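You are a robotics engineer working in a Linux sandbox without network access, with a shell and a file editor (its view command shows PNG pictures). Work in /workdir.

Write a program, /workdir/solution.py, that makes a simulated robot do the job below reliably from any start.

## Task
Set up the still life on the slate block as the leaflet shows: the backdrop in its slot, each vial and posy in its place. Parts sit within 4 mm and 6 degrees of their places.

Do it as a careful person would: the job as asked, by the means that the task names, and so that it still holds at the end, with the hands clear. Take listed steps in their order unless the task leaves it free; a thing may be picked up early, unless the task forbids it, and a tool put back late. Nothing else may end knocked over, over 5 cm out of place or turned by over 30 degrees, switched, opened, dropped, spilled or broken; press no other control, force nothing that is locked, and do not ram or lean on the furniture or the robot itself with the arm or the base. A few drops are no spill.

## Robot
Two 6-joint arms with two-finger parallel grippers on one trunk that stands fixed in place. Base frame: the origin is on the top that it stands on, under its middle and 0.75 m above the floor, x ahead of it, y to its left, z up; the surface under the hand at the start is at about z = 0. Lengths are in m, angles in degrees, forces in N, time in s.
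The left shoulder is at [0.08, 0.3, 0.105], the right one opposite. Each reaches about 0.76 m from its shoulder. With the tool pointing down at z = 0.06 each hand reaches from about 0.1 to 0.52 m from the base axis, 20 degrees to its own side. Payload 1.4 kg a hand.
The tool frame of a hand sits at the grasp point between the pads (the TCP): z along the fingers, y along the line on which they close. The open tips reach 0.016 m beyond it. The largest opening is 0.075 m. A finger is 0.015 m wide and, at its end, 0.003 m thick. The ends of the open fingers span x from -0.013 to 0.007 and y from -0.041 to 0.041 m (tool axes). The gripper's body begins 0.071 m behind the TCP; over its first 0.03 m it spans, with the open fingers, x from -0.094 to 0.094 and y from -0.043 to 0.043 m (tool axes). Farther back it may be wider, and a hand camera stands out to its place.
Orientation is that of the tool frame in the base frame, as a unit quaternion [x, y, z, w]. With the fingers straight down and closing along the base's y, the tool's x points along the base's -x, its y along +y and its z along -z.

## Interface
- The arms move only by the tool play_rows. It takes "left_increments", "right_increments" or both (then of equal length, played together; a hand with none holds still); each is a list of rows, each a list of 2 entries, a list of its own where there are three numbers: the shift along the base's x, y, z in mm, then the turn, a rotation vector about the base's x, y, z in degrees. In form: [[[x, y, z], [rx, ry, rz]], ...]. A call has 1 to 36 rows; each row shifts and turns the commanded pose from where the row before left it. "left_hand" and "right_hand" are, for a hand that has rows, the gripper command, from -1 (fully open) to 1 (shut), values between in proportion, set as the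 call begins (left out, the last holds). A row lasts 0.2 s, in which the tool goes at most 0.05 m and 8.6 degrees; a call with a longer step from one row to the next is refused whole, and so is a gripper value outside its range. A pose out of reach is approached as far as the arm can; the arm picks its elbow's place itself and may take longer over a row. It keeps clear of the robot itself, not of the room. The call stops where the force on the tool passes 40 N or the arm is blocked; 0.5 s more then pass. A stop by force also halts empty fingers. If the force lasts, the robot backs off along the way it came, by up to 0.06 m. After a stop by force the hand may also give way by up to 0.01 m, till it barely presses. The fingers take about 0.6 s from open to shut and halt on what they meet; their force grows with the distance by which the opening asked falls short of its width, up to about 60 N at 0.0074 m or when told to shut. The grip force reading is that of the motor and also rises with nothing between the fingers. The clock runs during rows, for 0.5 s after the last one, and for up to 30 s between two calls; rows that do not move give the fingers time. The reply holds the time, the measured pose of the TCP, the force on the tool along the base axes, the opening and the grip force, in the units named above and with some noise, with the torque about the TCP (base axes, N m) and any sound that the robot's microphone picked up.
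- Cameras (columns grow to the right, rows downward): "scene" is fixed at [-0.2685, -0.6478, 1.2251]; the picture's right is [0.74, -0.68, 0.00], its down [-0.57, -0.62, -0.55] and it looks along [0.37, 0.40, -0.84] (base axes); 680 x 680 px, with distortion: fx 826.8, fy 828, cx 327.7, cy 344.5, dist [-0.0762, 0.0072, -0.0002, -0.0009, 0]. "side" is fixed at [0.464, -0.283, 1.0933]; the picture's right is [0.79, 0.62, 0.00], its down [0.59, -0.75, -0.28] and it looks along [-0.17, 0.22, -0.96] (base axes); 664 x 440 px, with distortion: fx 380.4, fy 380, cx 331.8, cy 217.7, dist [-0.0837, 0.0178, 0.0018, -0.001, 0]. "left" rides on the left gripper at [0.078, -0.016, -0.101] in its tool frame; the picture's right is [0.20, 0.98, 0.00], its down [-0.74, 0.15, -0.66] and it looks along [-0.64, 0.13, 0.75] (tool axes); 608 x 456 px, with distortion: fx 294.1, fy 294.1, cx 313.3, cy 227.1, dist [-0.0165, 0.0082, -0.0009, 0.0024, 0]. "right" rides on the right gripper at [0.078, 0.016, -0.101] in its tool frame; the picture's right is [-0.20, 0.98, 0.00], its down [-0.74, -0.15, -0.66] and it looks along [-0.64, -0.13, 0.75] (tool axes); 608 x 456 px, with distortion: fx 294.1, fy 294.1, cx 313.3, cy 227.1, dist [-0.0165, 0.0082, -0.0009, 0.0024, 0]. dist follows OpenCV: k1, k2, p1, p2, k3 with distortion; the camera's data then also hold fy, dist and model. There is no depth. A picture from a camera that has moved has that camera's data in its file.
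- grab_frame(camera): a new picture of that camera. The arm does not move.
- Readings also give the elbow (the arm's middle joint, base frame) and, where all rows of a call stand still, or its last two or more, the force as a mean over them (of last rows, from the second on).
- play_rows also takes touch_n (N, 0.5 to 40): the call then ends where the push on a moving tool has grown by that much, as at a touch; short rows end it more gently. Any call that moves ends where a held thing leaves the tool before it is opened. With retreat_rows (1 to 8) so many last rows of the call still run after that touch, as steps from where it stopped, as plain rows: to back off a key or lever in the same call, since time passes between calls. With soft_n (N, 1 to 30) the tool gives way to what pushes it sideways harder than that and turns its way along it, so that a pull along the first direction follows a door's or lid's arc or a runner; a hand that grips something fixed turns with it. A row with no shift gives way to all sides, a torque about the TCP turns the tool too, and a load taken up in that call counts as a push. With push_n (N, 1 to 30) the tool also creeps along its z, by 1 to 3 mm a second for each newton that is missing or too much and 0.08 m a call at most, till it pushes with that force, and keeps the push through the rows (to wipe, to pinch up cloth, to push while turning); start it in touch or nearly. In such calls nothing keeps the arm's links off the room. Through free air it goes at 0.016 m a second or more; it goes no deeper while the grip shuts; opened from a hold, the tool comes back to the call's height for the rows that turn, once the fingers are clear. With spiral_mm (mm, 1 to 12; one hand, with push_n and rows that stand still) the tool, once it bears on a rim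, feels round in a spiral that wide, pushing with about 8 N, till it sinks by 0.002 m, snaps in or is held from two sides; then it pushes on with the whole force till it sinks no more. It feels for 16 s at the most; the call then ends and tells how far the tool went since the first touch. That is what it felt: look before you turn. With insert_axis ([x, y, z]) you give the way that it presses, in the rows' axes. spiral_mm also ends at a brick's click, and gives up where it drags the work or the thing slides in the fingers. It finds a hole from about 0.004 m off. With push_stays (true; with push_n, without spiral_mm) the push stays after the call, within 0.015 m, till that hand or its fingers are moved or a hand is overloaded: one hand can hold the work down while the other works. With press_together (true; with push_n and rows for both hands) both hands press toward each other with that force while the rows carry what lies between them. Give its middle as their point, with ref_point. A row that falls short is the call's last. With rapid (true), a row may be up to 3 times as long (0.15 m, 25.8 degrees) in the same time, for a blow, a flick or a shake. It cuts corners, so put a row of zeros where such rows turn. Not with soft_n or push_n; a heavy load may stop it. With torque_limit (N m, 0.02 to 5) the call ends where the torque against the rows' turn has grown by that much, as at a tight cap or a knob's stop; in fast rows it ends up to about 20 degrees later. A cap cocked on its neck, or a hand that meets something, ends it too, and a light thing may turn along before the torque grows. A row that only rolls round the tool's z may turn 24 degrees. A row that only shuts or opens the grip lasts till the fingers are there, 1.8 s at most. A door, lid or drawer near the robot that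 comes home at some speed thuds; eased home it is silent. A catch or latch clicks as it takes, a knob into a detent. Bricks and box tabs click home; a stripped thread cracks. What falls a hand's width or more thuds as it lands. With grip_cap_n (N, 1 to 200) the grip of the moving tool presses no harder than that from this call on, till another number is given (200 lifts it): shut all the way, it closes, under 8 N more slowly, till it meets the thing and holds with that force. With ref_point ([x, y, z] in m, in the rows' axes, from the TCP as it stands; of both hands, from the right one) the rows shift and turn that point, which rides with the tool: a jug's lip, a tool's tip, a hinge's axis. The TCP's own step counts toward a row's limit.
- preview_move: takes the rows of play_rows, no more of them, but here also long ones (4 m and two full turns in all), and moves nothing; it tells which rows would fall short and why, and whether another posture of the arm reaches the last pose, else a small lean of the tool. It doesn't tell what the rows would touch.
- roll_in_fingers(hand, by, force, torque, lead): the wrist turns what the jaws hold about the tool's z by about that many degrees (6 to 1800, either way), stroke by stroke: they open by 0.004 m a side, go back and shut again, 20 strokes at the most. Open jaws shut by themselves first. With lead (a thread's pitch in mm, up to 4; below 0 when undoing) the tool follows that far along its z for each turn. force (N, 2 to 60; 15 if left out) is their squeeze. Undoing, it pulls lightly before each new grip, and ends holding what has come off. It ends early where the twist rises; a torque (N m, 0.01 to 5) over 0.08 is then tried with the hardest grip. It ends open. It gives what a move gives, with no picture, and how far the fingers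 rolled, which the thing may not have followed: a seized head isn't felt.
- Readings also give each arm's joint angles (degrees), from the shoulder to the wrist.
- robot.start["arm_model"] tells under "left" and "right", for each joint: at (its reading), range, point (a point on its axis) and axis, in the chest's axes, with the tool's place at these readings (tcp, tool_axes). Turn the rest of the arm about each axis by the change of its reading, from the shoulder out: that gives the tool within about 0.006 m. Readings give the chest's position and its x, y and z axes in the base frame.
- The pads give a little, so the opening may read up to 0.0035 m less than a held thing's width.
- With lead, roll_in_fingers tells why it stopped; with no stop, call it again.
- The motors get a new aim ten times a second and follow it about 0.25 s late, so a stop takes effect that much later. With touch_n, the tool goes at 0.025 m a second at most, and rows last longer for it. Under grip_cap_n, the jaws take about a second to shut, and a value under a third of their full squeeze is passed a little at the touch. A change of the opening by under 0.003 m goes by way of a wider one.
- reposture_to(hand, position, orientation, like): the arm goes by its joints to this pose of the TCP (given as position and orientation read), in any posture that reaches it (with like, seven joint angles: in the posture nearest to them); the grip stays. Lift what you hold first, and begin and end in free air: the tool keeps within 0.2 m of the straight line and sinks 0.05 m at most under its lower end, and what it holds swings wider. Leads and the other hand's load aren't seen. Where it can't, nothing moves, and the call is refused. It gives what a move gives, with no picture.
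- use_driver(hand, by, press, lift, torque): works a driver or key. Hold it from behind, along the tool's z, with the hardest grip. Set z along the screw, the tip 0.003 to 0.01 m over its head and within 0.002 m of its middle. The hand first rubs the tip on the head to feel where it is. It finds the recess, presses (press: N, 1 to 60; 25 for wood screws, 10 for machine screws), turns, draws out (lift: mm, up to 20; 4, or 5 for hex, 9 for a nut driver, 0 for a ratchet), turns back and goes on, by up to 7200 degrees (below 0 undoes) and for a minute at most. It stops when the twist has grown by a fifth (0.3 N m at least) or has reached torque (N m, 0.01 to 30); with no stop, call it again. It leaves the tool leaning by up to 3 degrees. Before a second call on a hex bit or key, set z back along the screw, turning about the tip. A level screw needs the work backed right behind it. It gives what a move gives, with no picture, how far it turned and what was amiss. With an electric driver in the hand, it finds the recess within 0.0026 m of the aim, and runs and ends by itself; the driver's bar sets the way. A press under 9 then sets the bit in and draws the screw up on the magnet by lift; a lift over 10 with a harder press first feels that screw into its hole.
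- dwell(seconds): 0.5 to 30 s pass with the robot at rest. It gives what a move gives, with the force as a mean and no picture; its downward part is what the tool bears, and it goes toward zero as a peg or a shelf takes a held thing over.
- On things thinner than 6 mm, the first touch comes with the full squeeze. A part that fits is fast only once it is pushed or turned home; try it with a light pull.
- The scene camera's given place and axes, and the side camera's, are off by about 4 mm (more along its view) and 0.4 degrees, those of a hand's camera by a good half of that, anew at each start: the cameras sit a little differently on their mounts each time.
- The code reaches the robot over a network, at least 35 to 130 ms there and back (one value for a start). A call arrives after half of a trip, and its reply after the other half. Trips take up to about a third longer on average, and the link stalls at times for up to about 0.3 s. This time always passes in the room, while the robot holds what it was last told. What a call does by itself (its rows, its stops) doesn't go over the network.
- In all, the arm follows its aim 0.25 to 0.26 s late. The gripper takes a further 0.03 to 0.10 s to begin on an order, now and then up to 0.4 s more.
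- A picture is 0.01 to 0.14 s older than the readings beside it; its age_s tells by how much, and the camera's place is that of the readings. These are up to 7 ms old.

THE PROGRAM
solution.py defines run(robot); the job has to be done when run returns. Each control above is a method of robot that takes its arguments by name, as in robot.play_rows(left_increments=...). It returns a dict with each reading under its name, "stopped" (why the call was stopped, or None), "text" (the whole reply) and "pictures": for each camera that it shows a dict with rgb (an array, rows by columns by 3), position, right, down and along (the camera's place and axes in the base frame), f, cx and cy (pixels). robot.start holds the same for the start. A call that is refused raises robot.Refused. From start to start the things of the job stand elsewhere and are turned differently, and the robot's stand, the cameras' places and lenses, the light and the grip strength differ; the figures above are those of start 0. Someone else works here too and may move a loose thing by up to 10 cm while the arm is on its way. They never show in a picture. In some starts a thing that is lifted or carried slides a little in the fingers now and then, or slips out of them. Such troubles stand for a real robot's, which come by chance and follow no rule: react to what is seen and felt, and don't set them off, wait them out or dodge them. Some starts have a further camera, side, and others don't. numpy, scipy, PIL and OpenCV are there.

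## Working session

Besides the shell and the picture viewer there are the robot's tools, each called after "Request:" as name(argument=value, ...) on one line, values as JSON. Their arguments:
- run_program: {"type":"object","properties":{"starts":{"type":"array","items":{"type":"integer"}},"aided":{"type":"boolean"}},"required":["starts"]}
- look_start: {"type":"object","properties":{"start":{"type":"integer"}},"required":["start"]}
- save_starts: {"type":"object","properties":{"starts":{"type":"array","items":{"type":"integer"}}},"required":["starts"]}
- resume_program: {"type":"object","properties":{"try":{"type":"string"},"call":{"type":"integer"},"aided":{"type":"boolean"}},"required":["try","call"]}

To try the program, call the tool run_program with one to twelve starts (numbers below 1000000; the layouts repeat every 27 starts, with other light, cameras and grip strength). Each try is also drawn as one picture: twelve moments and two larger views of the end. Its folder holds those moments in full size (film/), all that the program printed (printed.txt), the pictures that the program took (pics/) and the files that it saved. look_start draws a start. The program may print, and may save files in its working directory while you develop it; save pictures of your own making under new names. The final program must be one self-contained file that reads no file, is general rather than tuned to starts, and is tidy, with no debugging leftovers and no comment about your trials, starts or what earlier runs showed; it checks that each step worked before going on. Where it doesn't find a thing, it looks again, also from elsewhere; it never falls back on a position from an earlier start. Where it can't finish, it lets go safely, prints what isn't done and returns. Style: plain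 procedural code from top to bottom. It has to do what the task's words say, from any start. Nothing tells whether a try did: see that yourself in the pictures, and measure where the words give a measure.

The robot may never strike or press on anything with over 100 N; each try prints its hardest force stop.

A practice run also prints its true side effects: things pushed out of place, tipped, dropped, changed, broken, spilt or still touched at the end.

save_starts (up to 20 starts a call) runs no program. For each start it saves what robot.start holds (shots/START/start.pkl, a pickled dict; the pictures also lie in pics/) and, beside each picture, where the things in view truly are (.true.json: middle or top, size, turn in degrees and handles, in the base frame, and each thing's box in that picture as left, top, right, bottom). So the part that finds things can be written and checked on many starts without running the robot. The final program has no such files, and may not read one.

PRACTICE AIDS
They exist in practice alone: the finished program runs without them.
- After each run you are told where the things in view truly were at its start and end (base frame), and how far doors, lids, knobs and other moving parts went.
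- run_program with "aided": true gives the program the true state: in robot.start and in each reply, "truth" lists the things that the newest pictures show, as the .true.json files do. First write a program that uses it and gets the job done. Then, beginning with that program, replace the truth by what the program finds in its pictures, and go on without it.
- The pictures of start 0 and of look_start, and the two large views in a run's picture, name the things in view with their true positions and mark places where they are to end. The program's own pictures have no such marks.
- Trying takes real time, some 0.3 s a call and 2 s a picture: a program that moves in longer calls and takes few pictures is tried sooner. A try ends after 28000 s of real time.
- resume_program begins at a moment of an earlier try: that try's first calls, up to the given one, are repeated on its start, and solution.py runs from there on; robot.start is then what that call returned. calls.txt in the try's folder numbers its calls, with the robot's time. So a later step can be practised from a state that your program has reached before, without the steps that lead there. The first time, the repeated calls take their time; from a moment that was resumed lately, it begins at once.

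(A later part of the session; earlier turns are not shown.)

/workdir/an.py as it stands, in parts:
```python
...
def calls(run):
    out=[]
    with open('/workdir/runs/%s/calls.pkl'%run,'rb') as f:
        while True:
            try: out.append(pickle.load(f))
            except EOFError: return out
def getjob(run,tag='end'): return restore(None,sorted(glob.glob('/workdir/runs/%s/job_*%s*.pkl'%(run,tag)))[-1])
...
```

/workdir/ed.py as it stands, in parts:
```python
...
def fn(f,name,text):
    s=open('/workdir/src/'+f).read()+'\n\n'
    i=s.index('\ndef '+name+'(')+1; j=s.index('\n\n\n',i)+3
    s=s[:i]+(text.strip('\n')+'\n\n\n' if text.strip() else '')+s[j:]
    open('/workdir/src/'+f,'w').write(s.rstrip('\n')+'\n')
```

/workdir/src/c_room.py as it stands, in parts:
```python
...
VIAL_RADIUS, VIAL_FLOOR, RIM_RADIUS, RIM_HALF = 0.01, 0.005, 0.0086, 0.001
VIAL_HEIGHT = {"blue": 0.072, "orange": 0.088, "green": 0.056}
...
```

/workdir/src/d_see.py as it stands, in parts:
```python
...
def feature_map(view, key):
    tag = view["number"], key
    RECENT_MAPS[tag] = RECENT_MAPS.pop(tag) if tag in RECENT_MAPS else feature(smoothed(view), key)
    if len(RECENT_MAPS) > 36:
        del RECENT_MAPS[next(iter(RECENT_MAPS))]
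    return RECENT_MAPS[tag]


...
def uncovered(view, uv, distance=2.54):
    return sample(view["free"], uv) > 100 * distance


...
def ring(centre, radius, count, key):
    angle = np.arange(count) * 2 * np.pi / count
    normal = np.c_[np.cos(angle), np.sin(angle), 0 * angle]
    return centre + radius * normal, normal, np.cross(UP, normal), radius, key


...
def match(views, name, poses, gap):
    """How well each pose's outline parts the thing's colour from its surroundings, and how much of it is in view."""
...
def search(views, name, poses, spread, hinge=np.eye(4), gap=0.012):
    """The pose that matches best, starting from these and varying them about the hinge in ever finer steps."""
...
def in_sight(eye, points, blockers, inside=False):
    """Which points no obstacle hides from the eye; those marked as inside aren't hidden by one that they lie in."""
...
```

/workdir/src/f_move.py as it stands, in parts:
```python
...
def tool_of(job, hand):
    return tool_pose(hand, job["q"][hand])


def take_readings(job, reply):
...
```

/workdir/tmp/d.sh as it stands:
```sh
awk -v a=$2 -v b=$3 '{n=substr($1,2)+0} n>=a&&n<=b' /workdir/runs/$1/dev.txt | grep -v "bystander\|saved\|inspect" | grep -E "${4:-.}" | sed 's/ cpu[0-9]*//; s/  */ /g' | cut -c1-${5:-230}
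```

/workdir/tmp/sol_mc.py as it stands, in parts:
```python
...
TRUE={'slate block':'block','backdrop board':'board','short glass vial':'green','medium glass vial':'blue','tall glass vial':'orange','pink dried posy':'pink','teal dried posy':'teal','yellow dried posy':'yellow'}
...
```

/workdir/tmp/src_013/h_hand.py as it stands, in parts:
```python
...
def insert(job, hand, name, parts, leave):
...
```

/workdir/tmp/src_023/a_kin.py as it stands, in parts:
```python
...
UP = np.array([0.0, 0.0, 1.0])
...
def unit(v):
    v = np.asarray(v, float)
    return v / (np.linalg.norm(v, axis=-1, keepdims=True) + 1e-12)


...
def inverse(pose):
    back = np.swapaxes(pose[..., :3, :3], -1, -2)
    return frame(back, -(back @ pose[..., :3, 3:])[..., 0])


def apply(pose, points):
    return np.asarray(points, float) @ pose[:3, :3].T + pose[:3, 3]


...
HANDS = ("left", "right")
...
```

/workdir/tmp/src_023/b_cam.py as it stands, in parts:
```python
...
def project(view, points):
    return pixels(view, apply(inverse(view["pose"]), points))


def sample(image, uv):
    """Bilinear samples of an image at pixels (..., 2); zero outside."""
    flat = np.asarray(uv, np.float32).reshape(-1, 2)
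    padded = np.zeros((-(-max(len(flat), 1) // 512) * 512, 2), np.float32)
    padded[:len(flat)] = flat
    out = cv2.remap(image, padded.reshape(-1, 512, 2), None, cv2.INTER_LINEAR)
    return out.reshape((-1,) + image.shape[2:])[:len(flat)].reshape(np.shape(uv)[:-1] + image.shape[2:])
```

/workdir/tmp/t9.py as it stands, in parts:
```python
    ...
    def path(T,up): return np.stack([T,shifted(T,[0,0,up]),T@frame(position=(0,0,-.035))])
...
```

View /workdir/tmp/ov.png

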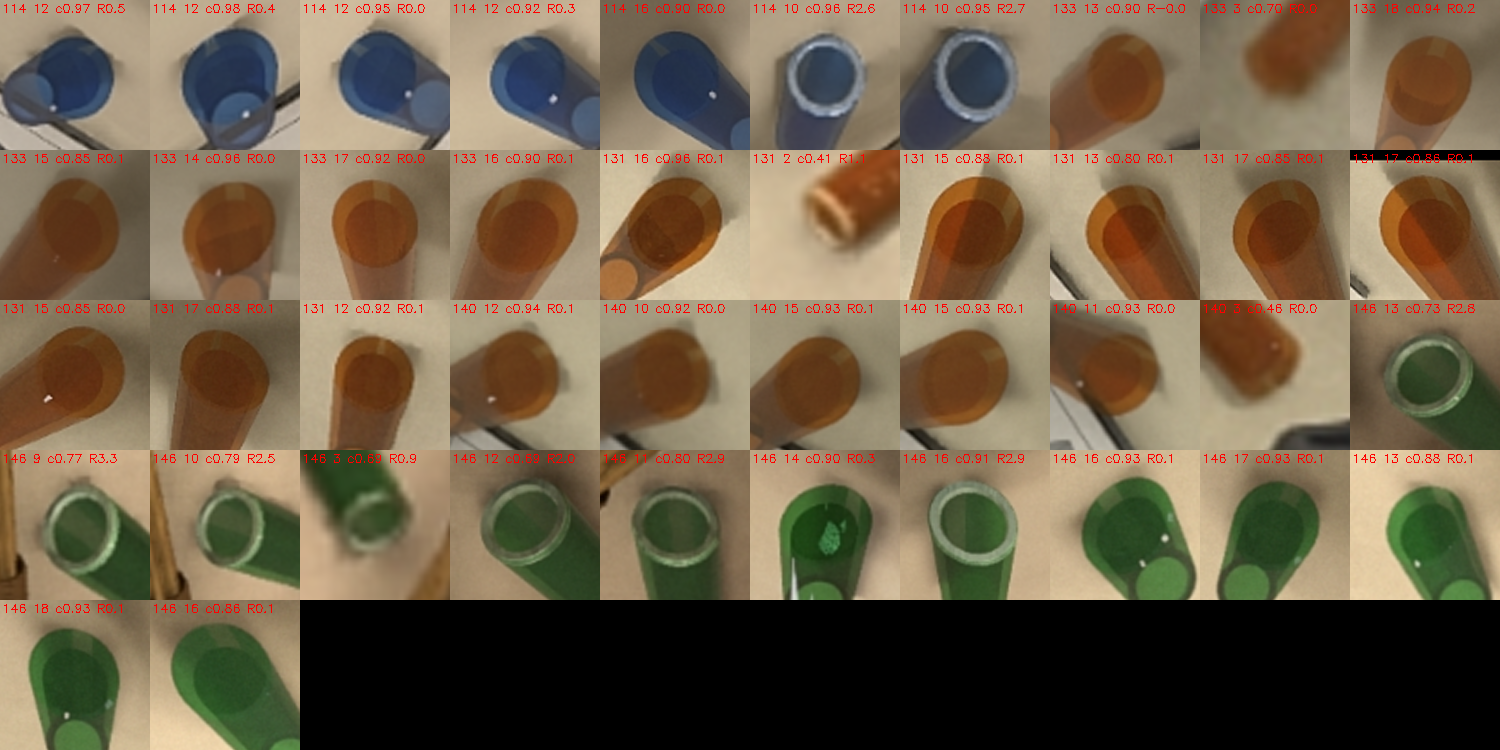

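```bash
cd /workdir && cat > tmp/e2.py <<'E'
import sys; sys.path.insert(0,'/workdir')
from ed import *
fn('d_see.py','mouth_vote','''
def mouth_vote(view, name, pose, blockers):
    """Above 0 if a pale rim parts a vial's top from its side, as at the mouth, below 0 if not; the nearer, the more so."""
    top, eye = VIAL_HEIGHT[name] * UP, view["pose"][:3, 3]
    offset = apply(inverse(pose), eye) - top
    toward, distance = unit(offset), np.linalg.norm(offset)
    points, normal = ring(top, RIM_RADIUS, 36, "")[:2]
    across = np.linspace(-0.009, 0.009, 37)[:, None, None] * unit(UP - toward[2] * toward)
    points = apply(pose, points[normal @ unit(toward * [1, 1, 0]) > 0.6] + across)
    uv, size = project(view, points), RIM_RADIUS * view["f"][0] * toward[2] / distance
    if size < 2 or not (uncovered(view, uv, distance) & in_sight(eye, points, blockers)).all():
        return 0
    light = np.median(sample(feature_map(view, "light"), uv), 1)
    ridge = max(light[k] - max(light[k - 8:k].min(), light[k:k + 9].min()) for k in range(8, 29))
    return size * np.clip(ridge - 0.85, -1, 1)
''')
E
python tmp/e2.py; sh tmp/d.sh 024_start146 570 650 "" 200 | grep -v try; echo; sh tmp/d.sh 024_start80 0 2000 "pink|TROUBLE|END" 210 | grep -v try | head -70
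```

```text
[578 1166s] wide teal [-0.53 0. 0. -0.32 -0.25 0. ] True
[578 1166s] REVIEW teal 3 [-1. 0.6 -0. ] true [-1. 1. 0.] tilt 0
[578 1166s] PLAN pink 0.018 right (6,106,-68) None
[592 1191s] gripped pink change [-0.1 -0.7 0.1 0. -0. -0. ] width 0.0053 miss [ 0.5 0. 1.1 -0.1 -0.3 -0.1]
[594 1200s] TROUBLE the right hand has nearly lost its hold ['work_on', 'bring', 'set_in', 'approach'] 
[597 1213s] STOPPED stopped in row 16 (right hand): the held thing left the tool; the commanded pose is now the measured one
[597 1213s] TROUBLE the right hand has no hold of the pink posy ['recover', 'show', 'hold_out', 'travel', 'travel', 'carry_along'] 
[602 1216s] FOUND pink [497.06 36.8 4.69] [-0.37 -0.93 0.08] true err [-1.2 -0.6 -1.6] tilt 85.2/85
[613 1241s] confirmed pink true err [-1.4 -1. -0.2] tilt 85.0/85
[613 1241s] PLAN pink 0.012 right (5,107,-58) None
[626 1264s] gripped pink change [-0.4 0. 0.2 -0.1 0. -0.2] width 0.005 miss [-0.1 0. 0.8 0.1 0. -0.1]
[629 1278s] TROUBLE the right hand has nearly lost its hold ['work_on', 'bring', 'set_in', 'approach'] 
[645 1311s] measured pink 7 in tool [ 1.45 0.07 0.32 -0.12 -0.06 -0.21] sd [2.81 0.79 1.78 0.65 0.26 0.61] firm true err [ 0.2 -0.5 0.7] tilt 9.4/9
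[645 1311s] firm [ 0.68 0.12 0.73 -0.12 -0.05 -0.21] true err [ 0.3 -0.7 -0.1] tilt 9.4/9
[645 1311s] LAY ASIDE pink [ 422.41 -487.13 12.55] [-0.95 0.3 0.11]

[495 1059s] PLAN pink 0.012 right (5,107,-58) [ 0.34 -0.25 0.01]
[509 1086s] gripped pink change [ 0. -0. -0. 0. -0. 0.] width 0.0063 miss [ 0.2 -0.5 -0. -0. 0.2 -0.2]
[511 1095s] TROUBLE the right hand has nearly lost its hold ['work_on', 'bring', 'put_down', 'approach'] 
[527 1136s] measured pink 6 in tool [ 2.45 0.04 0.82 0.08 -0.63 0.13] sd [3.69 0.74 2.64 0.64 1.2 0.57] firm true err [ 0.7 1.2 -0.8] tilt 28.2/28
[527 1136s] LAY ASIDE pink [ 550.25 -391.65 12.57] [-0.99 0.11 0.11]
[534 1160s] TROUBLE to be found again: pink posy ['work_on'] 
[539 1162s] FOUND pink [ 550.59 -389.9 5.39] [-0.99 0.11 0.09] true err [ 3. 4.1 -0.3] tilt 84.9/85
[548 1185s] confirmed pink true err [ 3.2 4.1 -0.8] tilt 84.6/85
[548 1185s] PLAN pink 0.012 right (4,109,-42) [ 0.45 -0.32 0.01]
[566 1229s] TROUBLE the right hand doesn't get to the pink posy ['work_on', 'bring', 'reach_and_grip'] 
[571 1241s] PLAN pink 0.011 right (6,106,-68) [ 0.36 -0.21 0.01]
[584 1260s] gripped pink change [-0. -0. 0. -0. -0. -0.] width 0.0059 miss [-0. 0.5 1.2 0.1 -0.1 -0. ]
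[595 1279s] measured pink 2 in tool [-0.37 -0.02 -1.04 0. -0.05 0. ] sd [5.86 0.99 2.76 0.69 1.14 0.68] firm true err [ 1.3 3. -0.8] tilt 85.4/86
[608 1305s] confirmed pink true err [ 1.5 1.8 -0.5] tilt 84.9/85
[608 1305s] PLAN pink 0.009 left (6,82,-68) None
[622 1333s] gripped pink change [ 0. 0.3 -0.1 0. 0. 0.1] width 0.0067 miss [-0.4 0.3 -1.5 0.1 0.4 -0.1]
[632 1351s] measured pink 2 in tool [ 1.35 -0.18 4.25 0.02 0.01 0.02] sd [7.72 0.85 4.88 0.68 3.98 0.6 ] firm true err [-3.6 3.6 -0.4] tilt 0.4/0
[645 1391s] measured pink 5 in tool [ 0.2 0.05 -0.78 -0. -0.35 0.01] sd [3.73 1. 1.48 0.68 0.25 0.68] firm true err [1.3 1.4 0. ] tilt 16.8/17
[645 1391s] PLAN pink 0.014 left held None
[648 1411s] TROUBLE the left hand has no hold of the pink posy ['work_on', 'bring', 'set_in', 'approach', 'travel', 'travel', 'carry_along'] 
[653 1413s] FOUND pink [345.8 571.29 6.03] [-0.72 0.69 0.08] true err [-2.5 -0.9 -0.1] tilt 85.2/85
[663 1435s] confirmed pink true err [-3.3 -0. -0.2] tilt 84.8/85
[663 1435s] PLAN pink 0.011 left (6,103,-95) [ 0.18 -0.13 0.01]
[676 1456s] gripped pink change [ 0.1 0.6 -0.1 0.1 0. 0.1] width 0.0052 miss [ 0.4 -0.6 -1. 0.1 -0. -0.1]
[688 1480s] measured pink 2 in tool [-0.16 0. 0.82 -0. -0.28 0. ] sd [5.8 1. 1.06 0.69 0.52 0.69] firm true err [ 2. 1.4 -1.2] tilt 86.1/86
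[701 1504s] confirmed pink true err [ 2.7 1.8 -0.4] tilt 84.8/85
[701 1504s] PLAN pink 0.009 left (6,82,-68) None
[715 1533s] gripped pink change [ 0.4 -0. 0.1 -0. 0. -0.3] width 0.0052 miss [ 0.4 -0.6 0.5 -0.1 -0.2 -0.1]
[727 1557s] measured pink 4 in tool [ 3.52 -0.25 8.68 0. -13.94 -0.03] sd [7.43 0.34 3.2 0.65 0.57 0.43] SLID true err [-0.6 0.3 -0.2] tilt 13.4/14
[727 1557s] PLAN pink 0.012 left held [ 0.21 -0.08 0.01]
[737 1585s] measured pink 2 in tool [-0.2 -0. -1.28 -0. 0.46 -0.01] sd [7.96 0.77 5.53 0.68 3.85 0.54] firm true err [0.5 1. 0.6] tilt 84.5/85
[749 1610s] confirmed pink true err [ 1.2 -0.2 -0.3] tilt 84.8/85
[749 1610s] PLAN pink 0.009 left (5,108,-50) None
[762 1633s] gripped pink change [-0.5 0.4 0. 0. 0. -0.1] width 0.0056 miss [ 0.3 0. -0.6 0.2 -0.1 -0.2]
[772 1654s] measured pink 2 in tool [0. 0. 0. 0. 0. 0.] sd [8. 1. 8. 0.69 5.73 0.69] firm true err [-0.2 0.7 0.5] tilt 0.6/1
[787 1700s] measured pink 7 in tool [-0.61 0.2 0.51 -0.01 -0.34 0.01] sd [2.64 0.54 2.21 0.59 0.25 0.54] firm true err [ 1. 2.3 -0.3] tilt 7.7/8
[787 1700s] PLAN pink 0.011 left held None
[799 1735s] measured pink 2 in tool [0. 0. 0. 0. 0. 0.] sd [8. 1. 8. 0.69 5.73 0.69] firm true err [-0. -0.8 0.1] tilt 0.3/3
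[804 1752s] OFFER pink 0 (4, 0) -1.0 [1. 0.4 6.1] [ 0.8 1.3 -0.3] [ 1.1 0.8 -0.8] [ 5.5 7.2 -0.6] true off [-3.5 1.9 50. ] tilt 4
[809 1754s] measured pink 3 in tool [-5.44 0.4 -2.88 -0.16 -1.25 -0.19] sd [6.57 0.95 5.48 0.67 2.63 0.66] firm true err [ 5.1 -2.4 -2.5] tilt 1.5/4
[814 1774s] OFFER pink 0 (4, 0) -1.0 [0.2 0.9 6.5] [ 1. 1.3 -1. ] [ 0.7 0.6 -1.2] [ 6.2 5. -0.7] true off [-5.3 1.1 50. ] tilt 7
[819 1776s] measured pink 1 in tool [0. 0. 0. 0. 0. 0.] sd [8. 1. 8. 0.69 5.73 0.69] firm true err [ 1.6 -0.5 0.7] tilt 2.8/7
[824 1796s] OFFER pink 1 (4, 0) -1.0 [-0.2 -0.8 5.3] [ 2.7 0.8 -2.4] [-0.4 1.8 -5.1] [ -0.7 3.7 -12.7] true off [-1.1 -1.5 38. ] tilt 11
[828 1796s] measured pink 2 in tool [0. 0. 0. 0. 0. 0.] sd [8. 1. 8. 0.69 5.73 0.69] firm true err [ 1.8 -0.1 0.3] tilt 1.2/11
[829 1804s] TROUBLE the pink posy doesn't come to rest on its seat ['work_on', 'bring', 'set_in', 'lower'] 
[849 1859s] measured pink 1 in tool [ 2.61 0.03 2.67 0.02 -21.1 0.02] sd [4.37 0.99 3.49 0.68 0.36 0.68] SLID true err [ 1. 0.9 -0. ] tilt 32.2/32
[849 1859s] PLAN pink 0.012 left held [ 0.29 -0.17 0.01]
[862 1891s] measured pink 4 in tool [ 0.65 -0.46 -0.52 0.03 -0.07 0.02] sd [4.5 0.61 1.52 0.66 0.47 0.44] firm true err [1.5 1.4 0.4] tilt 85.1/85
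[875 1920s] confirmed pink true err [ 1.5 2. -0.3] tilt 84.8/85
[875 1920s] PLAN pink 0.01 left (4,109,-42) None
[889 1944s] gripped pink change [ 0.1 0.6 0.1 -0.1 0.1 -0.4] width 0.0063 miss [ 1.2 0.4 1.3 0. -0.4 -0. ]
[899 1968s] measured pink 2 in tool [0. 0. 0. 0. 0. 0.] sd [8. 1. 8. 0.69 5.73 0.69] firm true err [-0.3 0.6 0.6] tilt 0.3/8
[914 2021s] measured pink 8 in tool [ 1.08 0.07 1.68 -0.16 -11.03 -0.12] sd [2.52 0.64 2.78 0.55 0.25 0.58] SLID true err [0.3 1. 0.8] tilt 3.5/4
[914 2021s] PLAN pink 0.012 left held [ 0.28 -0.02 0.01]
[927 2050s] measured pink 4 in tool [-1.25 0.03 -0.74 0.1 -0.03 0.15] sd [3.72 0.6 2.81 0.64 0.44 0.6 ] firm true err [ 1.8 -0.1 0.2] tilt 85.0/85
[940 2078s] confirmed pink true err [ 2.2 0.1 -0.2] tilt 84.6/85
[940 2078s] PLAN pink 0.01 left (4,109,-42) None
[954 2105s] gripped pink change [-0.1 -0.3 0.1 0. 0. 0.1] width 0.0052 miss [ 0.2 -0.9 0.8 0. 0. -0.1]
[964 2124s] measured pink 2 in tool [0. 0. 0. 0. 0. 0.] sd [8. 1. 8. 0.69 5.73 0.69] firm true err [-0.1 -0. 0.5] tilt 0.3/0
[976 2160s] measured pink 5 in tool [ 0.64 -0.08 -1.26 -0.06 0.28 -0.08] sd [3.13 0.71 3.4 0.57 0.63 0.61] firm true err [2.2 0.9 1. ] tilt 10.4/11
[976 2160s] PLAN pink 0.014 left held None
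[986 2179s] measured pink 2 in tool [0. 0. 0. 0. 0. 0.] sd [8. 1. 8. 0.69 5.73 0.69] firm true err [-0.3 0.5 2.5] tilt 0.6/1
[991 2201s] OFFER pink 1 (4, 0) 1.0 [-0.4 0.2 3.4] [ 0.6 -0. -2.8] [ 1.2 -1. -5.6] [ 1.4 0. -13.7] true off [ 0.8 -0.7 34. ] tilt 1
[996 2211s] measured pink 3 in tool [ 0.43 -0. 0.39 -0. -0.71 -0. ] sd [5.36 1. 5.99 0.69 0.33 0.69] firm true err [-0.2 1.4 3.1] tilt 1.1/1
[1007 2241s] wide pink [-1.12 0.14 0. -0.4 -0.17 -0. ] True
[1007 2241s] REVIEW pink 5 [-1.4 0.9 -0. ] true [-0.9 0.8 0. ] tilt 0
[1030 2306s] wide pink [-1.47 0.45 0. -0.29 -0.09 0. ] True
[1030 2306s] REVIEW pink 4 [-1.6 1. -0. ] true [-0.9 0.8 0. ] tilt 0
[1031 2314s] END ('board', '[ 0.6 -0.5 0. ] tilt 0') ('blue', '[ 0.6 -1.5 0. ] tilt 0') ('orange', '[-0.1 -0.4 0. ] tilt 0') ('green', '[ 0.4 0.2 -0. ] tilt 0') ('yellow', '[-0.3 -1.9 0. ] tilt 0') ('teal', '[1
```

```bash
cd /workdir && cat > tmp/t67.py <<'E'
exec(open('/workdir/an.py').read())
def go(run,a,b,name):
    job=getjob(run,'cal'); print('==',run,name)
    for n,k,kw,out in calls(run):
        h=[h for h in HANDS if h+'_increments' in kw]
        if a<=n<=b and h:
            take_readings(job,out); hh=[x for x in HANDS if out[x+'_width']<.012]
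            T=[t for t in out.get('truth',[]) if TRUE.get(t['name'])==name]
            if not hh or hh[0]!=h[0]: continue
            h=h[0]; R=np.array(kw[h+'_increments']); tool=tool_of(job,h)
            print(n,h[0],len(R),'w',out[h+'_width'],'gf',out[h+'_grasp_force'],'max step %.0fmm %.1fdeg'%tuple(np.linalg.norm(R,axis=2).max(0)),'tcp',(tool[:3,3]*1e3).round(),'q',np.degrees(job['q'][h]).round(),'g',(-tool[2,:3]).round(1),'mid in tool',T and (apply(inverse(tool),T[0]['centre'])*1e3).round(),T and T[0].get('tilt'),out['stopped'] or '', [v for k,v in out.items() if 'sound' in k or 'heard' in k])
go('024_start146',592,598,'pink'); go('024_start80',622,648,'pink'); go('024_start80',715,727,'pink'); go('024_start80',889,914,'pink'); go('023_start123',584,591,'yellow'); go('020_start50',323,326,'teal')
E
OMP_NUM_THREADS=1 python tmp/t67.py | sed 's/  */ /g; s/\. / /g' | cut -c1-220
```

```text
== 024_start146 pink
592 r 4 w 0.0053 gf 16.6 max step 0mm 0.0deg tcp [ 407 -463 29.] q [ -28 30 -2 67 21 -102.] g [0.4 0 0.9] mid in tool [-10 -10 12.] 90 []
593 r 9 w 0.0069 gf 10.3 max step 16mm 1.5deg tcp [ 405 -462 57.] q [ -28 29 -7 73 21 -102.] g [ 0.4 -0 0.9] mid in tool [ -9 -10 13.] 90 []
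594 r 29 w 0.0065 gf 8.5 max step 15mm 5.7deg tcp [ 276 -310 156.] q [-41 -0 30 77 56 3.] g [-0.3 -0.8 0.5] mid in tool [-4 8 19.] 61 []
596 r 30 w 0.0065 gf 7.7 max step 30mm 6.1deg tcp [ 518 -154 287.] q [ 23 12 -17 39 -11 -26.] g [0.7 0.5 0.5] mid in tool [-8 1 19.] 118 []
597 r 30 w 0.0 gf 21.2 max step 13mm 5.1deg tcp [405 -70 272.] q [ 50 11 -16 62 -32 -68.] g [-0.2 0.7 0.7] mid in tool [-59 127 225.] 85 stopped in row 16 (right hand): the held thing left the tool; the commanded pose is
== 024_start80 pink
622 l 4 w 0.0067 gf 7.8 max step 0mm 0.0deg tcp [ 302 -154 18.] q [-62 54 -40 61 5 -20.] g [0.3 0 1 ] mid in tool [21 4 -3.] 85 []
623 l 9 w 0.0067 gf 7.8 max step 9mm 1.3deg tcp [ 302 -155 51.] q [-62 55 -48 68 4 -20.] g [0.3 0 1 ] mid in tool [21 3 -4.] 85 []
624 l 21 w 0.0067 gf 7.4 max step 30mm 6.2deg tcp [442 176 263.] q [ -4 19 -32 80 -23 -47.] g [0 0.5 0.8] mid in tool [18 0 -4.] 73 []
625 l 20 w 0.0067 gf 7.4 max step 25mm 5.2deg tcp [288 289 223.] q [ 45 -12 33 85 -62 -53.] g [-0.8 0.3 0.4] mid in tool [22 -3 -3.] 19 []
629 l 10 w 0.0067 gf 7.6 max step 29mm 7.0deg tcp [239 239 164.] q [ 44 -14 55 85 -62 -51.] g [-0.9 0 0.4] mid in tool [22 -4 -4.] 0 []
633 l 25 w 0.0067 gf 7.8 max step 31mm 6.9deg tcp [378 283 340.] q [ 4 -11 -14 68 -3 -40.] g [0.6 0.5 0.7] mid in tool [19 0 -1.] 106 []
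634 l 25 w 0.0067 gf 7.4 max step 29mm 7.9deg tcp [355 297 453.] q [-35 -10 -9 46 77 60.] g [ 0.1 -1 0.1] mid in tool [22 1 -0.] 93 []
635 l 25 w 0.0067 gf 7.7 max step 20mm 5.2deg tcp [275 -0 210.] q [-80 15 0 78 51 87.] g [-0.8 -0 0.6] mid in tool [25 -1 -0.] 17 []
647 l 26 w 0.0067 gf 7.7 max step 30mm 5.5deg tcp [427 505 440.] q [11 -7 -2 15 36 76.] g [ 0.2 -1 0.1] mid in tool [21 -1 -0.] 99 []
648 l 26 w 0.0 gf 17.5 max step 32mm 5.4deg tcp [344 594 287.] q [ 43 -12 12 26 2 25.] g [ 0.8 -0.4 0.4] mid in tool [266 -27 102.] 85 stopped in row 21 (left hand): the held thing left the tool; the commanded pose is no
== 024_start80 pink
715 l 4 w 0.0052 gf 16.8 max step 0mm 0.0deg tcp [237 -70 20.] q [-64 30 -1 54 -17 68.] g [ 0.3 -0 1 ] mid in tool [28 1 -3.] 85 []
716 l 9 w 0.0067 gf 6.8 max step 17mm 1.4deg tcp [237 -69 47.] q [-64 29 -5 60 -17 68.] g [ 0.3 -0 1 ] mid in tool [31 0 10.] 96 []
717 l 28 w 0.0063 gf 7.9 max step 16mm 5.0deg tcp [367 119 379.] q [-16 6 -41 80 -22 -33.] g [0.5 0.6 0.6] mid in tool [24 2 12.] 110 []
718 l 27 w 0.0063 gf 9.2 max step 23mm 5.9deg tcp [286 289 219.] q [ 47 -16 40 82 -66 -62.] g [-0.9 0.2 0.4] mid in tool [27 -4 13.] 18 []
722 l 7 w 0.0063 gf 8.6 max step 28mm 4.5deg tcp [240 242 164.] q [ 45 -13 55 86 -62 -49.] g [-0.9 0 0.4] mid in tool [27 -4 12.] 14 []
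== 024_start80 pink
889 l 4 w 0.0063 gf 9.1 max step 0mm 0.0deg tcp [310 -63 22.] q [-47 23 18 21 -34 44.] g [ 0.7 -0 0.7] mid in tool [3 3 5.] 85 []
890 l 9 w 0.0063 gf 9.5 max step 17mm 1.4deg tcp [310 -63 48.] q [-47 20 14 27 -34 44.] g [ 0.7 -0 0.7] mid in tool [3 3 5.] 85 []
891 l 33 w 0.0063 gf 9.0 max step 30mm 6.7deg tcp [389 199 504.] q [ 7 -7 -29 42 -51 -15.] g [0.9 0.3 0 ] mid in tool [1 2 8.] 131 []
892 l 32 w 0.0063 gf 9.9 max step 17mm 5.4deg tcp [234 321 162.] q [ 30 -46 39 75 -7 -99.] g [-0.2 0.4 0.9] mid in tool [ 1 -4 8.] 40 []
896 l 14 w 0.0063 gf 9.7 max step 27mm 5.4deg tcp [239 240 192.] q [ 33 -34 40 87 -42 -89.] g [-0.7 -0 0.7] mid in tool [ 1 -4 8.] 8 []
900 l 36 w 0.0063 gf 9.4 max step 20mm 5.3deg tcp [345 219 302.] q [-10 -16 -4 65 -12 11.] g [ 0.7 -0 0.7] mid in tool [-1 4 10.] 97 []
901 l 36 w 0.0059 gf 8.2 max step 13mm 6.0deg tcp [316 27 218.] q [-73 6 13 61 55 103.] g [-0.8 -0 0.6] mid in tool [ 2 -1 14.] 4 []
== 023_start123 yellow
584 l 4 w 0.0061 gf 9.5 max step 0mm 0.0deg tcp [274 -33 21.] q [-45 22 18 34 -41 65.] g [ 0.7 -0 0.7] mid in tool [ 6 -1 3.] 85 []
585 l 9 w 0.0061 gf 9.5 max step 15mm 1.4deg tcp [275 -34 51.] q [-44 19 14 40 -42 65.] g [ 0.7 -0 0.7] mid in tool [ 6 -1 2.] 85 []
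586 l 21 w 0.0061 gf 9.3 max step 20mm 5.2deg tcp [408 45 275.] q [-22 -4 13 16 -29 -34.] g [0.7 0.7 0.4] mid in tool [2 4 4.] 99 []
587 l 21 w 0.0027 gf 14.5 max step 34mm 6.1deg tcp [348 255 272.] q [ 23 -7 11 66 -54 -54.] g [-0.4 0.7 0.5] mid in tool [-18 0 40.] 111 []
591 l 15 w 0.0027 gf 14.9 max step 13mm 6.0deg tcp [319 262 215.] q [ 25 -8 20 79 -44 -84.] g [-0.7 0.1 0.7] mid in tool [-18 -10 40.] 113 []
== 020_start50 teal
323 r 4 w 0.0058 gf 13.3 max step 0mm 0.0deg tcp [ 392 -405 28.] q [-19 20 13 51 -8 49.] g [ 0.2 -0 1 ] mid in tool [-1 -1 8.] 90 []
324 r 9 w 0.0058 gf 13.5 max step 14mm 1.3deg tcp [ 392 -405 56.] q [-19 18 8 58 -8 49.] g [ 0.2 -0 1 ] mid in tool [-0 -0 8.] 90 []
325 r 28 w 0.0058 gf 13.8 max step 14mm 5.2deg tcp [ 453 -119 190.] q [ 26 18 -18 62 7 -43.] g [0.4 0.3 0.9] mid in tool [-2 -0 8.] 75 []
326 r 27 w 0.0 gf 5.9 max step 44mm 7.5deg tcp [233 88 125.] q [ 62 28 -21 79 24 -110.] g [0.4 0.2 0.9] mid in tool [171 60 40.] 85 stopped in row 24 (right hand): the held thing left the tool; the commanded pose is now 
```

```bash
cd /workdir && cat > tmp/t68.py <<'E'
exec(open('/workdir/an.py').read())
import re,collections
S=collections.defaultdict(list)
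for f in sorted(glob.glob('/workdir/runs/0*/dev.txt')):
    run=f.split('/')[-2]
    if run<'016' or run[:3] in('017','018','021'): continue
    L=open(f).read().split('\n'); C=None; cur=None
    for l in L:
        m=re.match(r'\[(\d+) (\d+)s cpu\d+\] +(.*)',l)
        if not m: continue
        n,t,s=int(m[1]),int(m[2]),m[3]
        p=re.match(r'PLAN (pink|teal|yellow) \S+ (\w+) \((\S+),(\S+),(\S+)\)',s)
        if p: cur=dict(name=p[1],hand=p[2],g=tuple(map(int,p.groups()[2:])),t0=None)
        elif cur and s.startswith('gripped'): cur.update(t0=t,w=float(re.search(r'width (\S+)',s)[1]),n=n)
        elif cur and cur['t0'] and (s.startswith('measured') or 'no hold' in s):
            x=re.search(r'tilt (\S+)/(\d+)',s)
            e=99 if 'no hold' in s else None
            if x:
                v=[float(a) for a in re.search(r'in tool \[(.*?)\]',s)[1].split()]; e=abs(v[4]) if abs(float(x[1])-float(x[2]))<2 else abs(float(x[2])-(0 if float(x[1])<60 else 85))
            if e is not None: S[cur['g']].append((round(e),run[1:3]+'_'+run[9:],cur['w']))
            cur=None
for g,v in sorted(S.items(),key=lambda x:(x[0][0]!=0,x[0][2])): print(g,len(v),sorted([x[0] for x in v]),[x[1:] for x in v if x[0]>6])
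E
python tmp/t68.py
```

```text
(0, 60, -68) 2 [2, 99] [('23_126', 0.0057)]
(0, 104, -50) 1 [0] []
(0, 60, 72) 1 [1] []
(0, 80, 82) 1 [99] [('23_113', 0.0066)]
(6, 100, -120) 1 [0] []
(6, 103, -95) 2 [0, 0] []
(6, 105, -80) 2 [0, 0] []
(6, 106, -68) 23 [0, 0, 0, 0, 0, 0, 0, 0, 0, 0, 0, 0, 0, 0, 1, 2, 2, 3, 4, 4, 5, 5, 99] [('24_146', 0.0053)]
(6, 62, -68) 1 [1] []
(6, 82, -68) 4 [0, 0, 4, 14] [('24_80', 0.0052)]
(5, 107, -58) 32 [0, 0, 0, 0, 0, 0, 0, 0, 0, 0, 0, 0, 0, 0, 0, 0, 0, 0, 0, 0, 0, 1, 1, 1, 1, 1, 1, 2, 3, 3, 5, 5] []
(5, 83, -58) 2 [0, 0] []
(5, 63, -58) 2 [0, 0] []
(5, 108, -50) 12 [0, 0, 0, 0, 0, 0, 0, 0, 0, 1, 2, 13] [('24_123', 0.0054)]
(4, 109, -42) 20 [0, 0, 0, 0, 0, 0, 0, 0, 0, 0, 0, 0, 0, 1, 1, 1, 2, 2, 8, 112] [('23_123', 0.0061), ('24_80', 0.0063)]
(-6, 82, 72) 4 [0, 0, 4, 99] [('23_123', 0.0065)]
(-6, 62, 72) 2 [0, 3] []
(-6, 104, 82) 32 [0, 0, 0, 0, 0, 0, 0, 0, 0, 0, 0, 1, 1, 1, 1, 1, 1, 1, 1, 1, 1, 1, 1, 1, 1, 1, 1, 3, 3, 4, 6, 7] [('19_40', 0.0057)]
(-6, 60, 82) 2 [0, 0] []
(-6, 80, 82) 3 [0, 0, 0] []
(-6, 102, 100) 21 [0, 0, 0, 0, 0, 0, 0, 1, 1, 1, 1, 1, 1, 1, 1, 1, 3, 4, 6, 7, 99] [('19_36', 0.0053), ('20_50', 0.0058)]
(-6, 58, 100) 1 [0] []
(-5, 75, 125) 4 [0, 1, 1, 99] [('23_114', 0.0054)]
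(-5, 55, 125) 3 [1, 1, 2] []
(-5, 99, 125) 40 [0, 0, 0, 0, 0, 0, 0, 0, 0, 0, 0, 0, 0, 0, 0, 0, 0, 0, 0, 0, 0, 0, 0, 0, 0, 0, 1, 1, 1, 1, 1, 1, 1, 1, 1, 1, 2, 3, 4, 6] []
```

```bash
cd /workdir && cat > tmp/t69.py <<'E'
exec(open('/workdir/an.py').read())
for d in sorted(glob.glob('/workdir/runs/0*/calls.pkl')):
    run=d.split('/')[-2]
    if run<'016': continue
    H={}
    for n,k,kw,out in calls(run):
        for t in out.get('truth') or []:
            if t['name'] in('slotted block','stem rest','slate block') and t['centre'][1]<.6: H.setdefault(t['name'],[]).append((n,*t['centre'][:2],t['yaw']))
    for k,v in H.items():
        v=np.array(v); dy=(v[:,3]-v[0,3]+180)%360-180; dd=np.hypot(*(v[:,1:3]-v[0,1:3]).T)
        if abs(dy).max()>5 or dd.max()>.012: print(run,int(run[9:])%27,k,'turn',dy[-1],'shift',(dd[-1]*1e3).round(),'at',v[np.argmax((abs(dy)>4)|(dd>.01)),0])
E
python tmp/t69.py; sh tmp/d.sh 024_start123 55 100 "board" 200; sh tmp/d.sh 024_start123 0 1000 "teal" 200 | grep -v try | head -30
```

```text
016_start40 13 slate block turn -1.0 shift 56.0 at 28.0
017_start34 7 slate block turn 0.0 shift 59.0 at 46.0
017_start34 7 slotted block turn 0.0 shift 0.0 at 71.0
018_start60 6 slate block turn 0.0 shift 89.0 at 45.0
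018_start61 7 slotted block turn 0.0 shift 1.0 at 28.0
019_start39 12 slotted block turn 0.0 shift 0.0 at 29.0
019_start42 15 slotted block turn -8.0 shift 7.0 at 78.0
019_start44 17 slotted block turn 0.0 shift 1.0 at 29.0
020_start45 18 slotted block turn -3.0 shift 17.0 at 77.0
020_start47 20 slotted block turn 0.0 shift 0.0 at 28.0
023_start114 6 slotted block turn 0.0 shift 0.0 at 1046.0
023_start120 12 slotted block turn 0.0 shift 0.0 at 29.0
023_start123 15 slotted block turn -13.0 shift 7.0 at 85.0
024_start123 15 slotted block turn -15.0 shift 17.0 at 82.0
024_start80 26 slotted block turn 18.0 shift 23.0 at 81.0
[65 192s] PLAN board 0.019 right (-30,170,100) None
[80 231s] gripped board change [ 0. -0.1 0.1 0. 0. 0. ] width 0.002 miss [-0.1 0.4 1.2 0.1 -0.1 -0.2]
[90 241s] measured board 3 in tool [-0.79 1.42 0.02 -0.11 0.15 0.46] sd [0.54 0.52 0.49 0.18 0.11 0.13] firm true err [ 0.2 -1.5 2.1] tilt 1.1/2
[99 271s] OFFER board 1 (4, 9) -1.0 [-5.5 -3.1 4.4] [-6.7 -3.1 -0.8] [-6.4 -2.2 -0.9] [-6.5 -1.4 -0.8] [-7.2 1.8 -7.5] [ -9.1 0. -12. ] [ 0.5 2.3 -11.5] true off [-0.3 0.3 10. ] tilt 0
[378 786s] PLAN teal 0.012 right (-5,99,125) [ 0.15 -0.08 0.01]
[391 815s] gripped teal change [ 0. 0. 0. -0. 0. -0.] width 0.0054 miss [-0.8 -0.1 0.3 0.1 0. -0.1]
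[404 837s] measured teal 3 in tool [ 0.13 -0.2 -1.68 -0.3 4.48 -0.38] sd [3.66 0.6 2.7 0.61 0.57 0.52] SLID true err [2.6 2.1 0.9] tilt 89.9/90
[417 861s] confirmed teal true err [ 1. 1.6 -0.2] tilt 85.0/85
[417 861s] PLAN teal 0.012 left (6,106,-68) None
[431 889s] gripped teal change [ 0.8 0.7 0.1 0. -0. -0.2] width 0.0044 miss [-0.2 0.5 1. -0. 0. -0. ]
[441 909s] measured teal 2 in tool [0. 0. 0. 0. 0. 0.] sd [8. 1. 8. 0.69 5.73 0.69] firm true err [ 1.7 -1.4 2.9] tilt 0.2/2
[445 917s] measured teal 2 in tool [0. 0. 0. 0. 0. 0.] sd [8. 1. 8. 0.69 5.73 0.69] firm true err [-1.5 1.7 4.4] tilt 20.7/26
[445 917s] PLAN teal 0.014 left held None
[454 937s] measured teal 0 in tool [0. 0. 0. 0. 0. 0.] sd [8. 1. 8. 0.69 5.73 0.69] firm true err [ 0.8 -2.6 7.4] tilt 0.3/12
[457 937s] measured teal 1 in tool [0. 0. 0. 0. 0. 0.] sd [20. 1.5 20. 0.86 14.32 0.86] firm true err [ 0.7 -2.6 7.4] tilt 0.3/12
[462 957s] OFFER teal 1 (4, 0) 1.0 [ 1.4 -0. 5.3] [-0.2 -0.8 -2.7] [ 0.1 -1.1 -5.2] [ -0.1 1.3 -10.7] true off [-0.7 2.8 65. ] tilt 12
[465 957s] measured teal 0 in tool [0. 0. 0. 0. 0. 0.] sd [8. 1. 8. 0.69 5.73 0.69] firm true err [ 1.4 -3.1 7.4] tilt 0.9/12
[468 957s] measured teal 1 in tool [0. 0. 0. 0. 0. 0.] sd [20. 1.5 20. 0.86 14.32 0.86] firm true err [ 1.3 -3.1 7.4] tilt 0.9/12
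[469 969s] TROUBLE the teal posy doesn't come to rest on its seat ['work_on', 'bring', 'set_in', 'lower'] 
[481 995s] measured teal 4 in tool [ 1.05 -0.25 4.78 -0.16 -18.75 -0.47] sd [5.23 0.44 2.76 0.64 1.23 0.39] SLID true err [0.6 2.6 2.5] tilt 34.1/35
[481 995s] PLAN teal 0.012 left held [0.4 0.13 0.01]
[490 1011s] measured teal 1 in tool [0. 0. 0. 0. 0. 0.] sd [8. 1. 8. 0.69 5.73 0.69] firm true err [ 3.1 2.1 -0.6] tilt 84.9/88
[502 1038s] confirmed teal true err [ 0.9 0.6 -0.7] tilt 84.8/85
[502 1038s] PLAN teal 0.01 left (6,106,-68) None
[512 1061s] gripped teal change [ 0.2 0.1 -0.1 -0. 0. -0. ] width 0.0054 miss [ 0.7 -0.2 0.8 -0. 0. -0.3]
[526 1086s] measured teal 4 in tool [ 3.84 -2.71 -3.99 -0.21 -0.2 -0.61] sd [7.34 0.54 3.03 0.68 0.7 0.64] firm true err [-2.8 -3.3 6.7] tilt 0.6/1
[531 1103s] OFFER teal 1 (4, 0) 1.0 [-1.3 0.7 5.4] [ 2.2 0.3 -3.8] [ 1.4 0.5 -4.7] [ 2.8 -0.4 -10.4] true off [ 0.2 2.3 70. ] tilt 1
[535 1103s] measured teal 3 in tool [0. 0. 0. 0. 0. 0.] sd [8. 1. 8. 0.69 5.73 0.69] firm true err [ 0.2 -2. 2.5] tilt 1.3/1
[546 1131s] wide teal [-0.82 0.58 -0. -0.29 -0.16 0. ] True
[546 1131s] REVIEW teal 5 [-1.1 1.1 -0. ] true [-1.2 1.9 0. ] tilt 0
[643 1332s] wide teal [-1.04 0.65 -0. -0.13 -0.05 -0. ] True
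[643 1332s] REVIEW teal 3 [-1.1 0.9 -0. ] true [-1.2 1.9 0. ] tilt 0
[651 1348s] END ('board', '[1. 0.8 0. ] tilt 0') ('blue', '[-0.1 0.8 0. ] tilt 0') ('orange', '[-0.7 0.6 0. ] tilt 0') ('green', '[-0.4 -0.1 -0. ] tilt 0') ('yellow', '[1.2 1.3 0. ] tilt 0') ('teal', 
```

```bash
cd /workdir && cat > tmp/t70.py <<'E'
exec(open('/workdir/an.py').read())
import re
for d in sorted(glob.glob('/workdir/runs/0*/calls.pkl')):
    run=d.split('/')[-2]
    if run<'019' or run[:3]=='021': continue
    m=re.search(r'PLAN board \S+ (.*)\n(?:.*\n)*?\[(\d+) .*gripped board',open('/workdir/runs/%s/dev.txt'%run).read())
    if not m: continue
    c=int(m[2]); s=''
    for n,k,kw,out in calls(run):
        if c<=n<=c+2:
            B=[t for t in out.get('truth') or [] if t['name']=='backdrop board']; H=[t for t in out.get('truth') or [] if t['name']=='slotted block' and t['centre'][1]<.6]
            if n<c+2: s+=' | B z%s t%s ft%s'%(B[0]['centre'][2],B[0].get('tilt'),B[0].get('foot_top_z',[0])[0]) if B else ' | -'
            s+=' H %s y%s t%s'%(H[0]['centre'][2],H[0]['yaw'],H[0].get('tilt')) if H else ' -'
    print(run[1:3],run[9:],int(run[9:])%27,m[1][:22],s)
E
python tmp/t70.py
```

```text
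19 29 2 left (0,170,40) None  | B z0.116 t1 ft0.006 H 0.013 y-11.0 t0 | B z0.136 t2 ft0.024 H 0.013 y-12.0 t0 H 0.013 y-12.0 t0
19 32 5 left (0,190,50) None  | B z0.116 t1 ft0.006 H 0.013 y-37.0 t0 | B z0.142 t2 ft0.032 H 0.013 y-37.0 t0 H 0.013 y-37.0 t0
19 36 9 left (-80,140,50) None  | B z0.116 t1 ft0.006 H 0.013 y-74.0 t0 | B z0.145 t1 ft0.034 H 0.013 y-74.0 t0 H 0.013 y-74.0 t0
19 37 10 right (-80,140,50) Non  | B z0.116 t1 ft0.006 H 0.013 y-101.0 t0 | B z0.14 t1 ft0.029 H 0.013 y-101.0 t0 H 0.013 y-101.0 t0
19 39 12 left (0,210,30) None  | B z0.116 t1 ft0.006 H 0.013 y-35.0 t0 | B z0.145 t1 ft0.035 H 0.013 y-35.0 t0 H 0.013 y-35.0 t0
19 40 13 left (0,210,50) None  | B z0.116 t1 ft0.006 H 0.013 y-66.0 t0 | B z0.144 t1 ft0.033 H 0.013 y-67.0 t0 H 0.013 y-67.0 t0
19 42 15 right (-30,170,100) No  | B z0.116 t0 ft0.006 H 0.013 y-106.0 t0 | B z0.126 t2 ft0.013 H 0.013 y-106.0 t0 H 0.013 y-114.0 t0
19 43 16 right (-30,140,90) Non  | B z0.116 t0 ft0.006 H 0.013 y-85.0 t0 | B z0.136 t1 ft0.025 H 0.013 y-85.0 t0 H 0.013 y-86.0 t0
19 44 17 left (0,210,50) None  | B z0.116 t1 ft0.006 H 0.013 y-6.0 t0 | B z0.145 t1 ft0.035 H 0.013 y-6.0 t0 H 0.013 y-6.0 t0
20 29 2 left (0,170,40) None  | B z0.116 t1 ft0.006 H 0.013 y-11.0 t0 | B z0.136 t2 ft0.024 H 0.013 y-12.0 t0 H 0.013 y-17.0 t0
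20 43 16 right (-30,190,90) Non  | B z0.116 t0 ft0.006 H 0.013 y-85.0 t0 | B z0.134 t1 ft0.023 H 0.013 y-85.0 t0 H 0.013 y-86.0 t0
20 45 18 left (-80,100,60) None  | B z0.116 t1 ft0.006 H 0.013 y-126.0 t0 | B z0.126 t9 ft0.003 H 0.013 y-126.0 t0 -
20 46 19 right (-60,210,100) No  | B z0.116 t1 ft0.006 H 0.013 y-82.0 t0 | B z0.132 t1 ft0.021 H 0.013 y-82.0 t0 H 0.013 y-82.0 t0
20 47 20 left (80,210,30) None  | B z0.116 t1 ft0.006 H 0.013 y-36.0 t0 | B z0.145 t1 ft0.034 H 0.013 y-36.0 t0 H 0.013 y-36.0 t0
20 48 21 left (0,190,40) None  | B z0.116 t1 ft0.006 H 0.013 y-12.0 t0 | B z0.143 t1 ft0.032 H 0.013 y-12.0 t0 H 0.013 y-12.0 t0
20 50 23 left (0,210,70) None  | B z0.116 t1 ft0.006 H 0.013 y-64.0 t0 | B z0.142 t1 ft0.032 H 0.013 y-64.0 t0 H 0.013 y-64.0 t0
20 56 2 left (0,210,50) None  | B z0.116 t1 ft0.006 H 0.013 y-12.0 t0 | B z0.143 t1 ft0.032 H 0.013 y-12.0 t0 H 0.013 y-12.0 t0
23 109 1 left (0,170,40) None  | B z0.116 t1 ft0.006 H 0.013 y-43.0 t0 | B z0.136 t2 ft0.022 H 0.013 y-43.0 t0 H 0.013 y-43.0 t0
23 113 5 left (0,190,50) None  | B z0.116 t1 ft0.006 H 0.013 y-37.0 t0 | B z0.144 t2 ft0.033 H 0.013 y-37.0 t0 H 0.013 y-37.0 t0
23 114 6 left (0,170,30) None  | B z0.116 t1 ft0.006 H 0.013 y-48.0 t0 | B z0.145 t1 ft0.034 H 0.013 y-48.0 t0 H 0.013 y-48.0 t0
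23 120 12 left (60,190,30) None  | B z0.116 t1 ft0.006 H 0.013 y-35.0 t0 | B z0.146 t1 ft0.036 H 0.013 y-35.0 t0 H 0.013 y-35.0 t0
23 123 15 right (-30,170,100) No  | B z0.116 t1 ft0.006 H 0.013 y-106.0 t0 | B z0.127 t2 ft0.014 H 0.013 y-106.0 t0 H 0.013 y-119.0 t0
23 126 18 left (-80,100,60) None  | B z0.116 t1 ft0.006 H 0.013 y-126.0 t0 | B z0.146 t1 ft0.036 H 0.013 y-126.0 t0 -
23 133 25 left (0,210,50) None  | B z0.116 t1 ft0.006 H 0.013 y-35.0 t0 | B z0.143 t2 ft0.032 H 0.013 y-35.0 t0 H 0.013 y-35.0 t0
23 70 16 right (-30,170,90) Non  | B z0.116 t2 ft0.006 H 0.013 y-83.0 t0 | B z0.136 t1 ft0.025 H 0.013 y-83.0 t0 H 0.013 y-83.0 t0
23 83 2 left (0,170,40) None  | B z0.116 t1 ft0.006 H 0.013 y-11.0 t0 | B z0.136 t2 ft0.023 H 0.013 y-12.0 t0 H 0.013 y-15.0 t0
24 114 6 left (0,210,40) None  | B z0.116 t1 ft0.006 H 0.013 y-48.0 t0 | B z0.144 t1 ft0.034 H 0.013 y-48.0 t0 H 0.013 y-48.0 t0
24 120 12 left (60,210,30) None  | B z0.116 t1 ft0.006 H 0.013 y-35.0 t0 | B z0.144 t1 ft0.034 H 0.013 y-35.0 t0 H 0.013 y-35.0 t0
24 123 15 right (-30,170,100) No  | B z0.116 t1 ft0.006 H 0.013 y-106.0 t0 | B z0.129 t2 ft0.016 H 0.013 y-106.0 t0 H 0.013 y-121.0 t0
24 127 19 right (-30,190,90) Non  | B z0.116 t1 ft0.006 H 0.013 y-82.0 t0 | B z0.138 t1 ft0.028 H 0.013 y-82.0 t0 H 0.013 y-82.0 t0
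24 131 23 left (0,210,70) None  | B z0.116 t1 ft0.006 H 0.013 y-64.0 t0 | B z0.142 t1 ft0.032 H 0.013 y-64.0 t0 H 0.013 y-64.0 t0
24 133 25 left (-30,210,40) None  | B z0.116 t1 ft0.006 H 0.013 y-35.0 t0 | B z0.143 t1 ft0.032 H 0.013 y-35.0 t0 H 0.013 y-35.0 t0
24 140 5 left (0,190,50) None  | B z0.116 t1 ft0.006 H 0.013 y-37.0 t0 | B z0.142 t1 ft0.032 H 0.013 y-37.0 t0 H 0.013 y-37.0 t0
24 146 11 right (-30,190,100) No  | B z0.116 t1 ft0.006 H 0.013 y-109.0 t0 | B z0.133 t1 ft0.022 H 0.013 y-109.0 t0 H 0.013 y-109.0 t0
24 80 26 left (80,100,-49) None  | B z0.117 t2 ft0.007 H 0.013 y-50.0 t0 | B z0.142 t2 ft0.032 H 0.013 y-50.0 t0 H 0.013 y-50.0 t0
```

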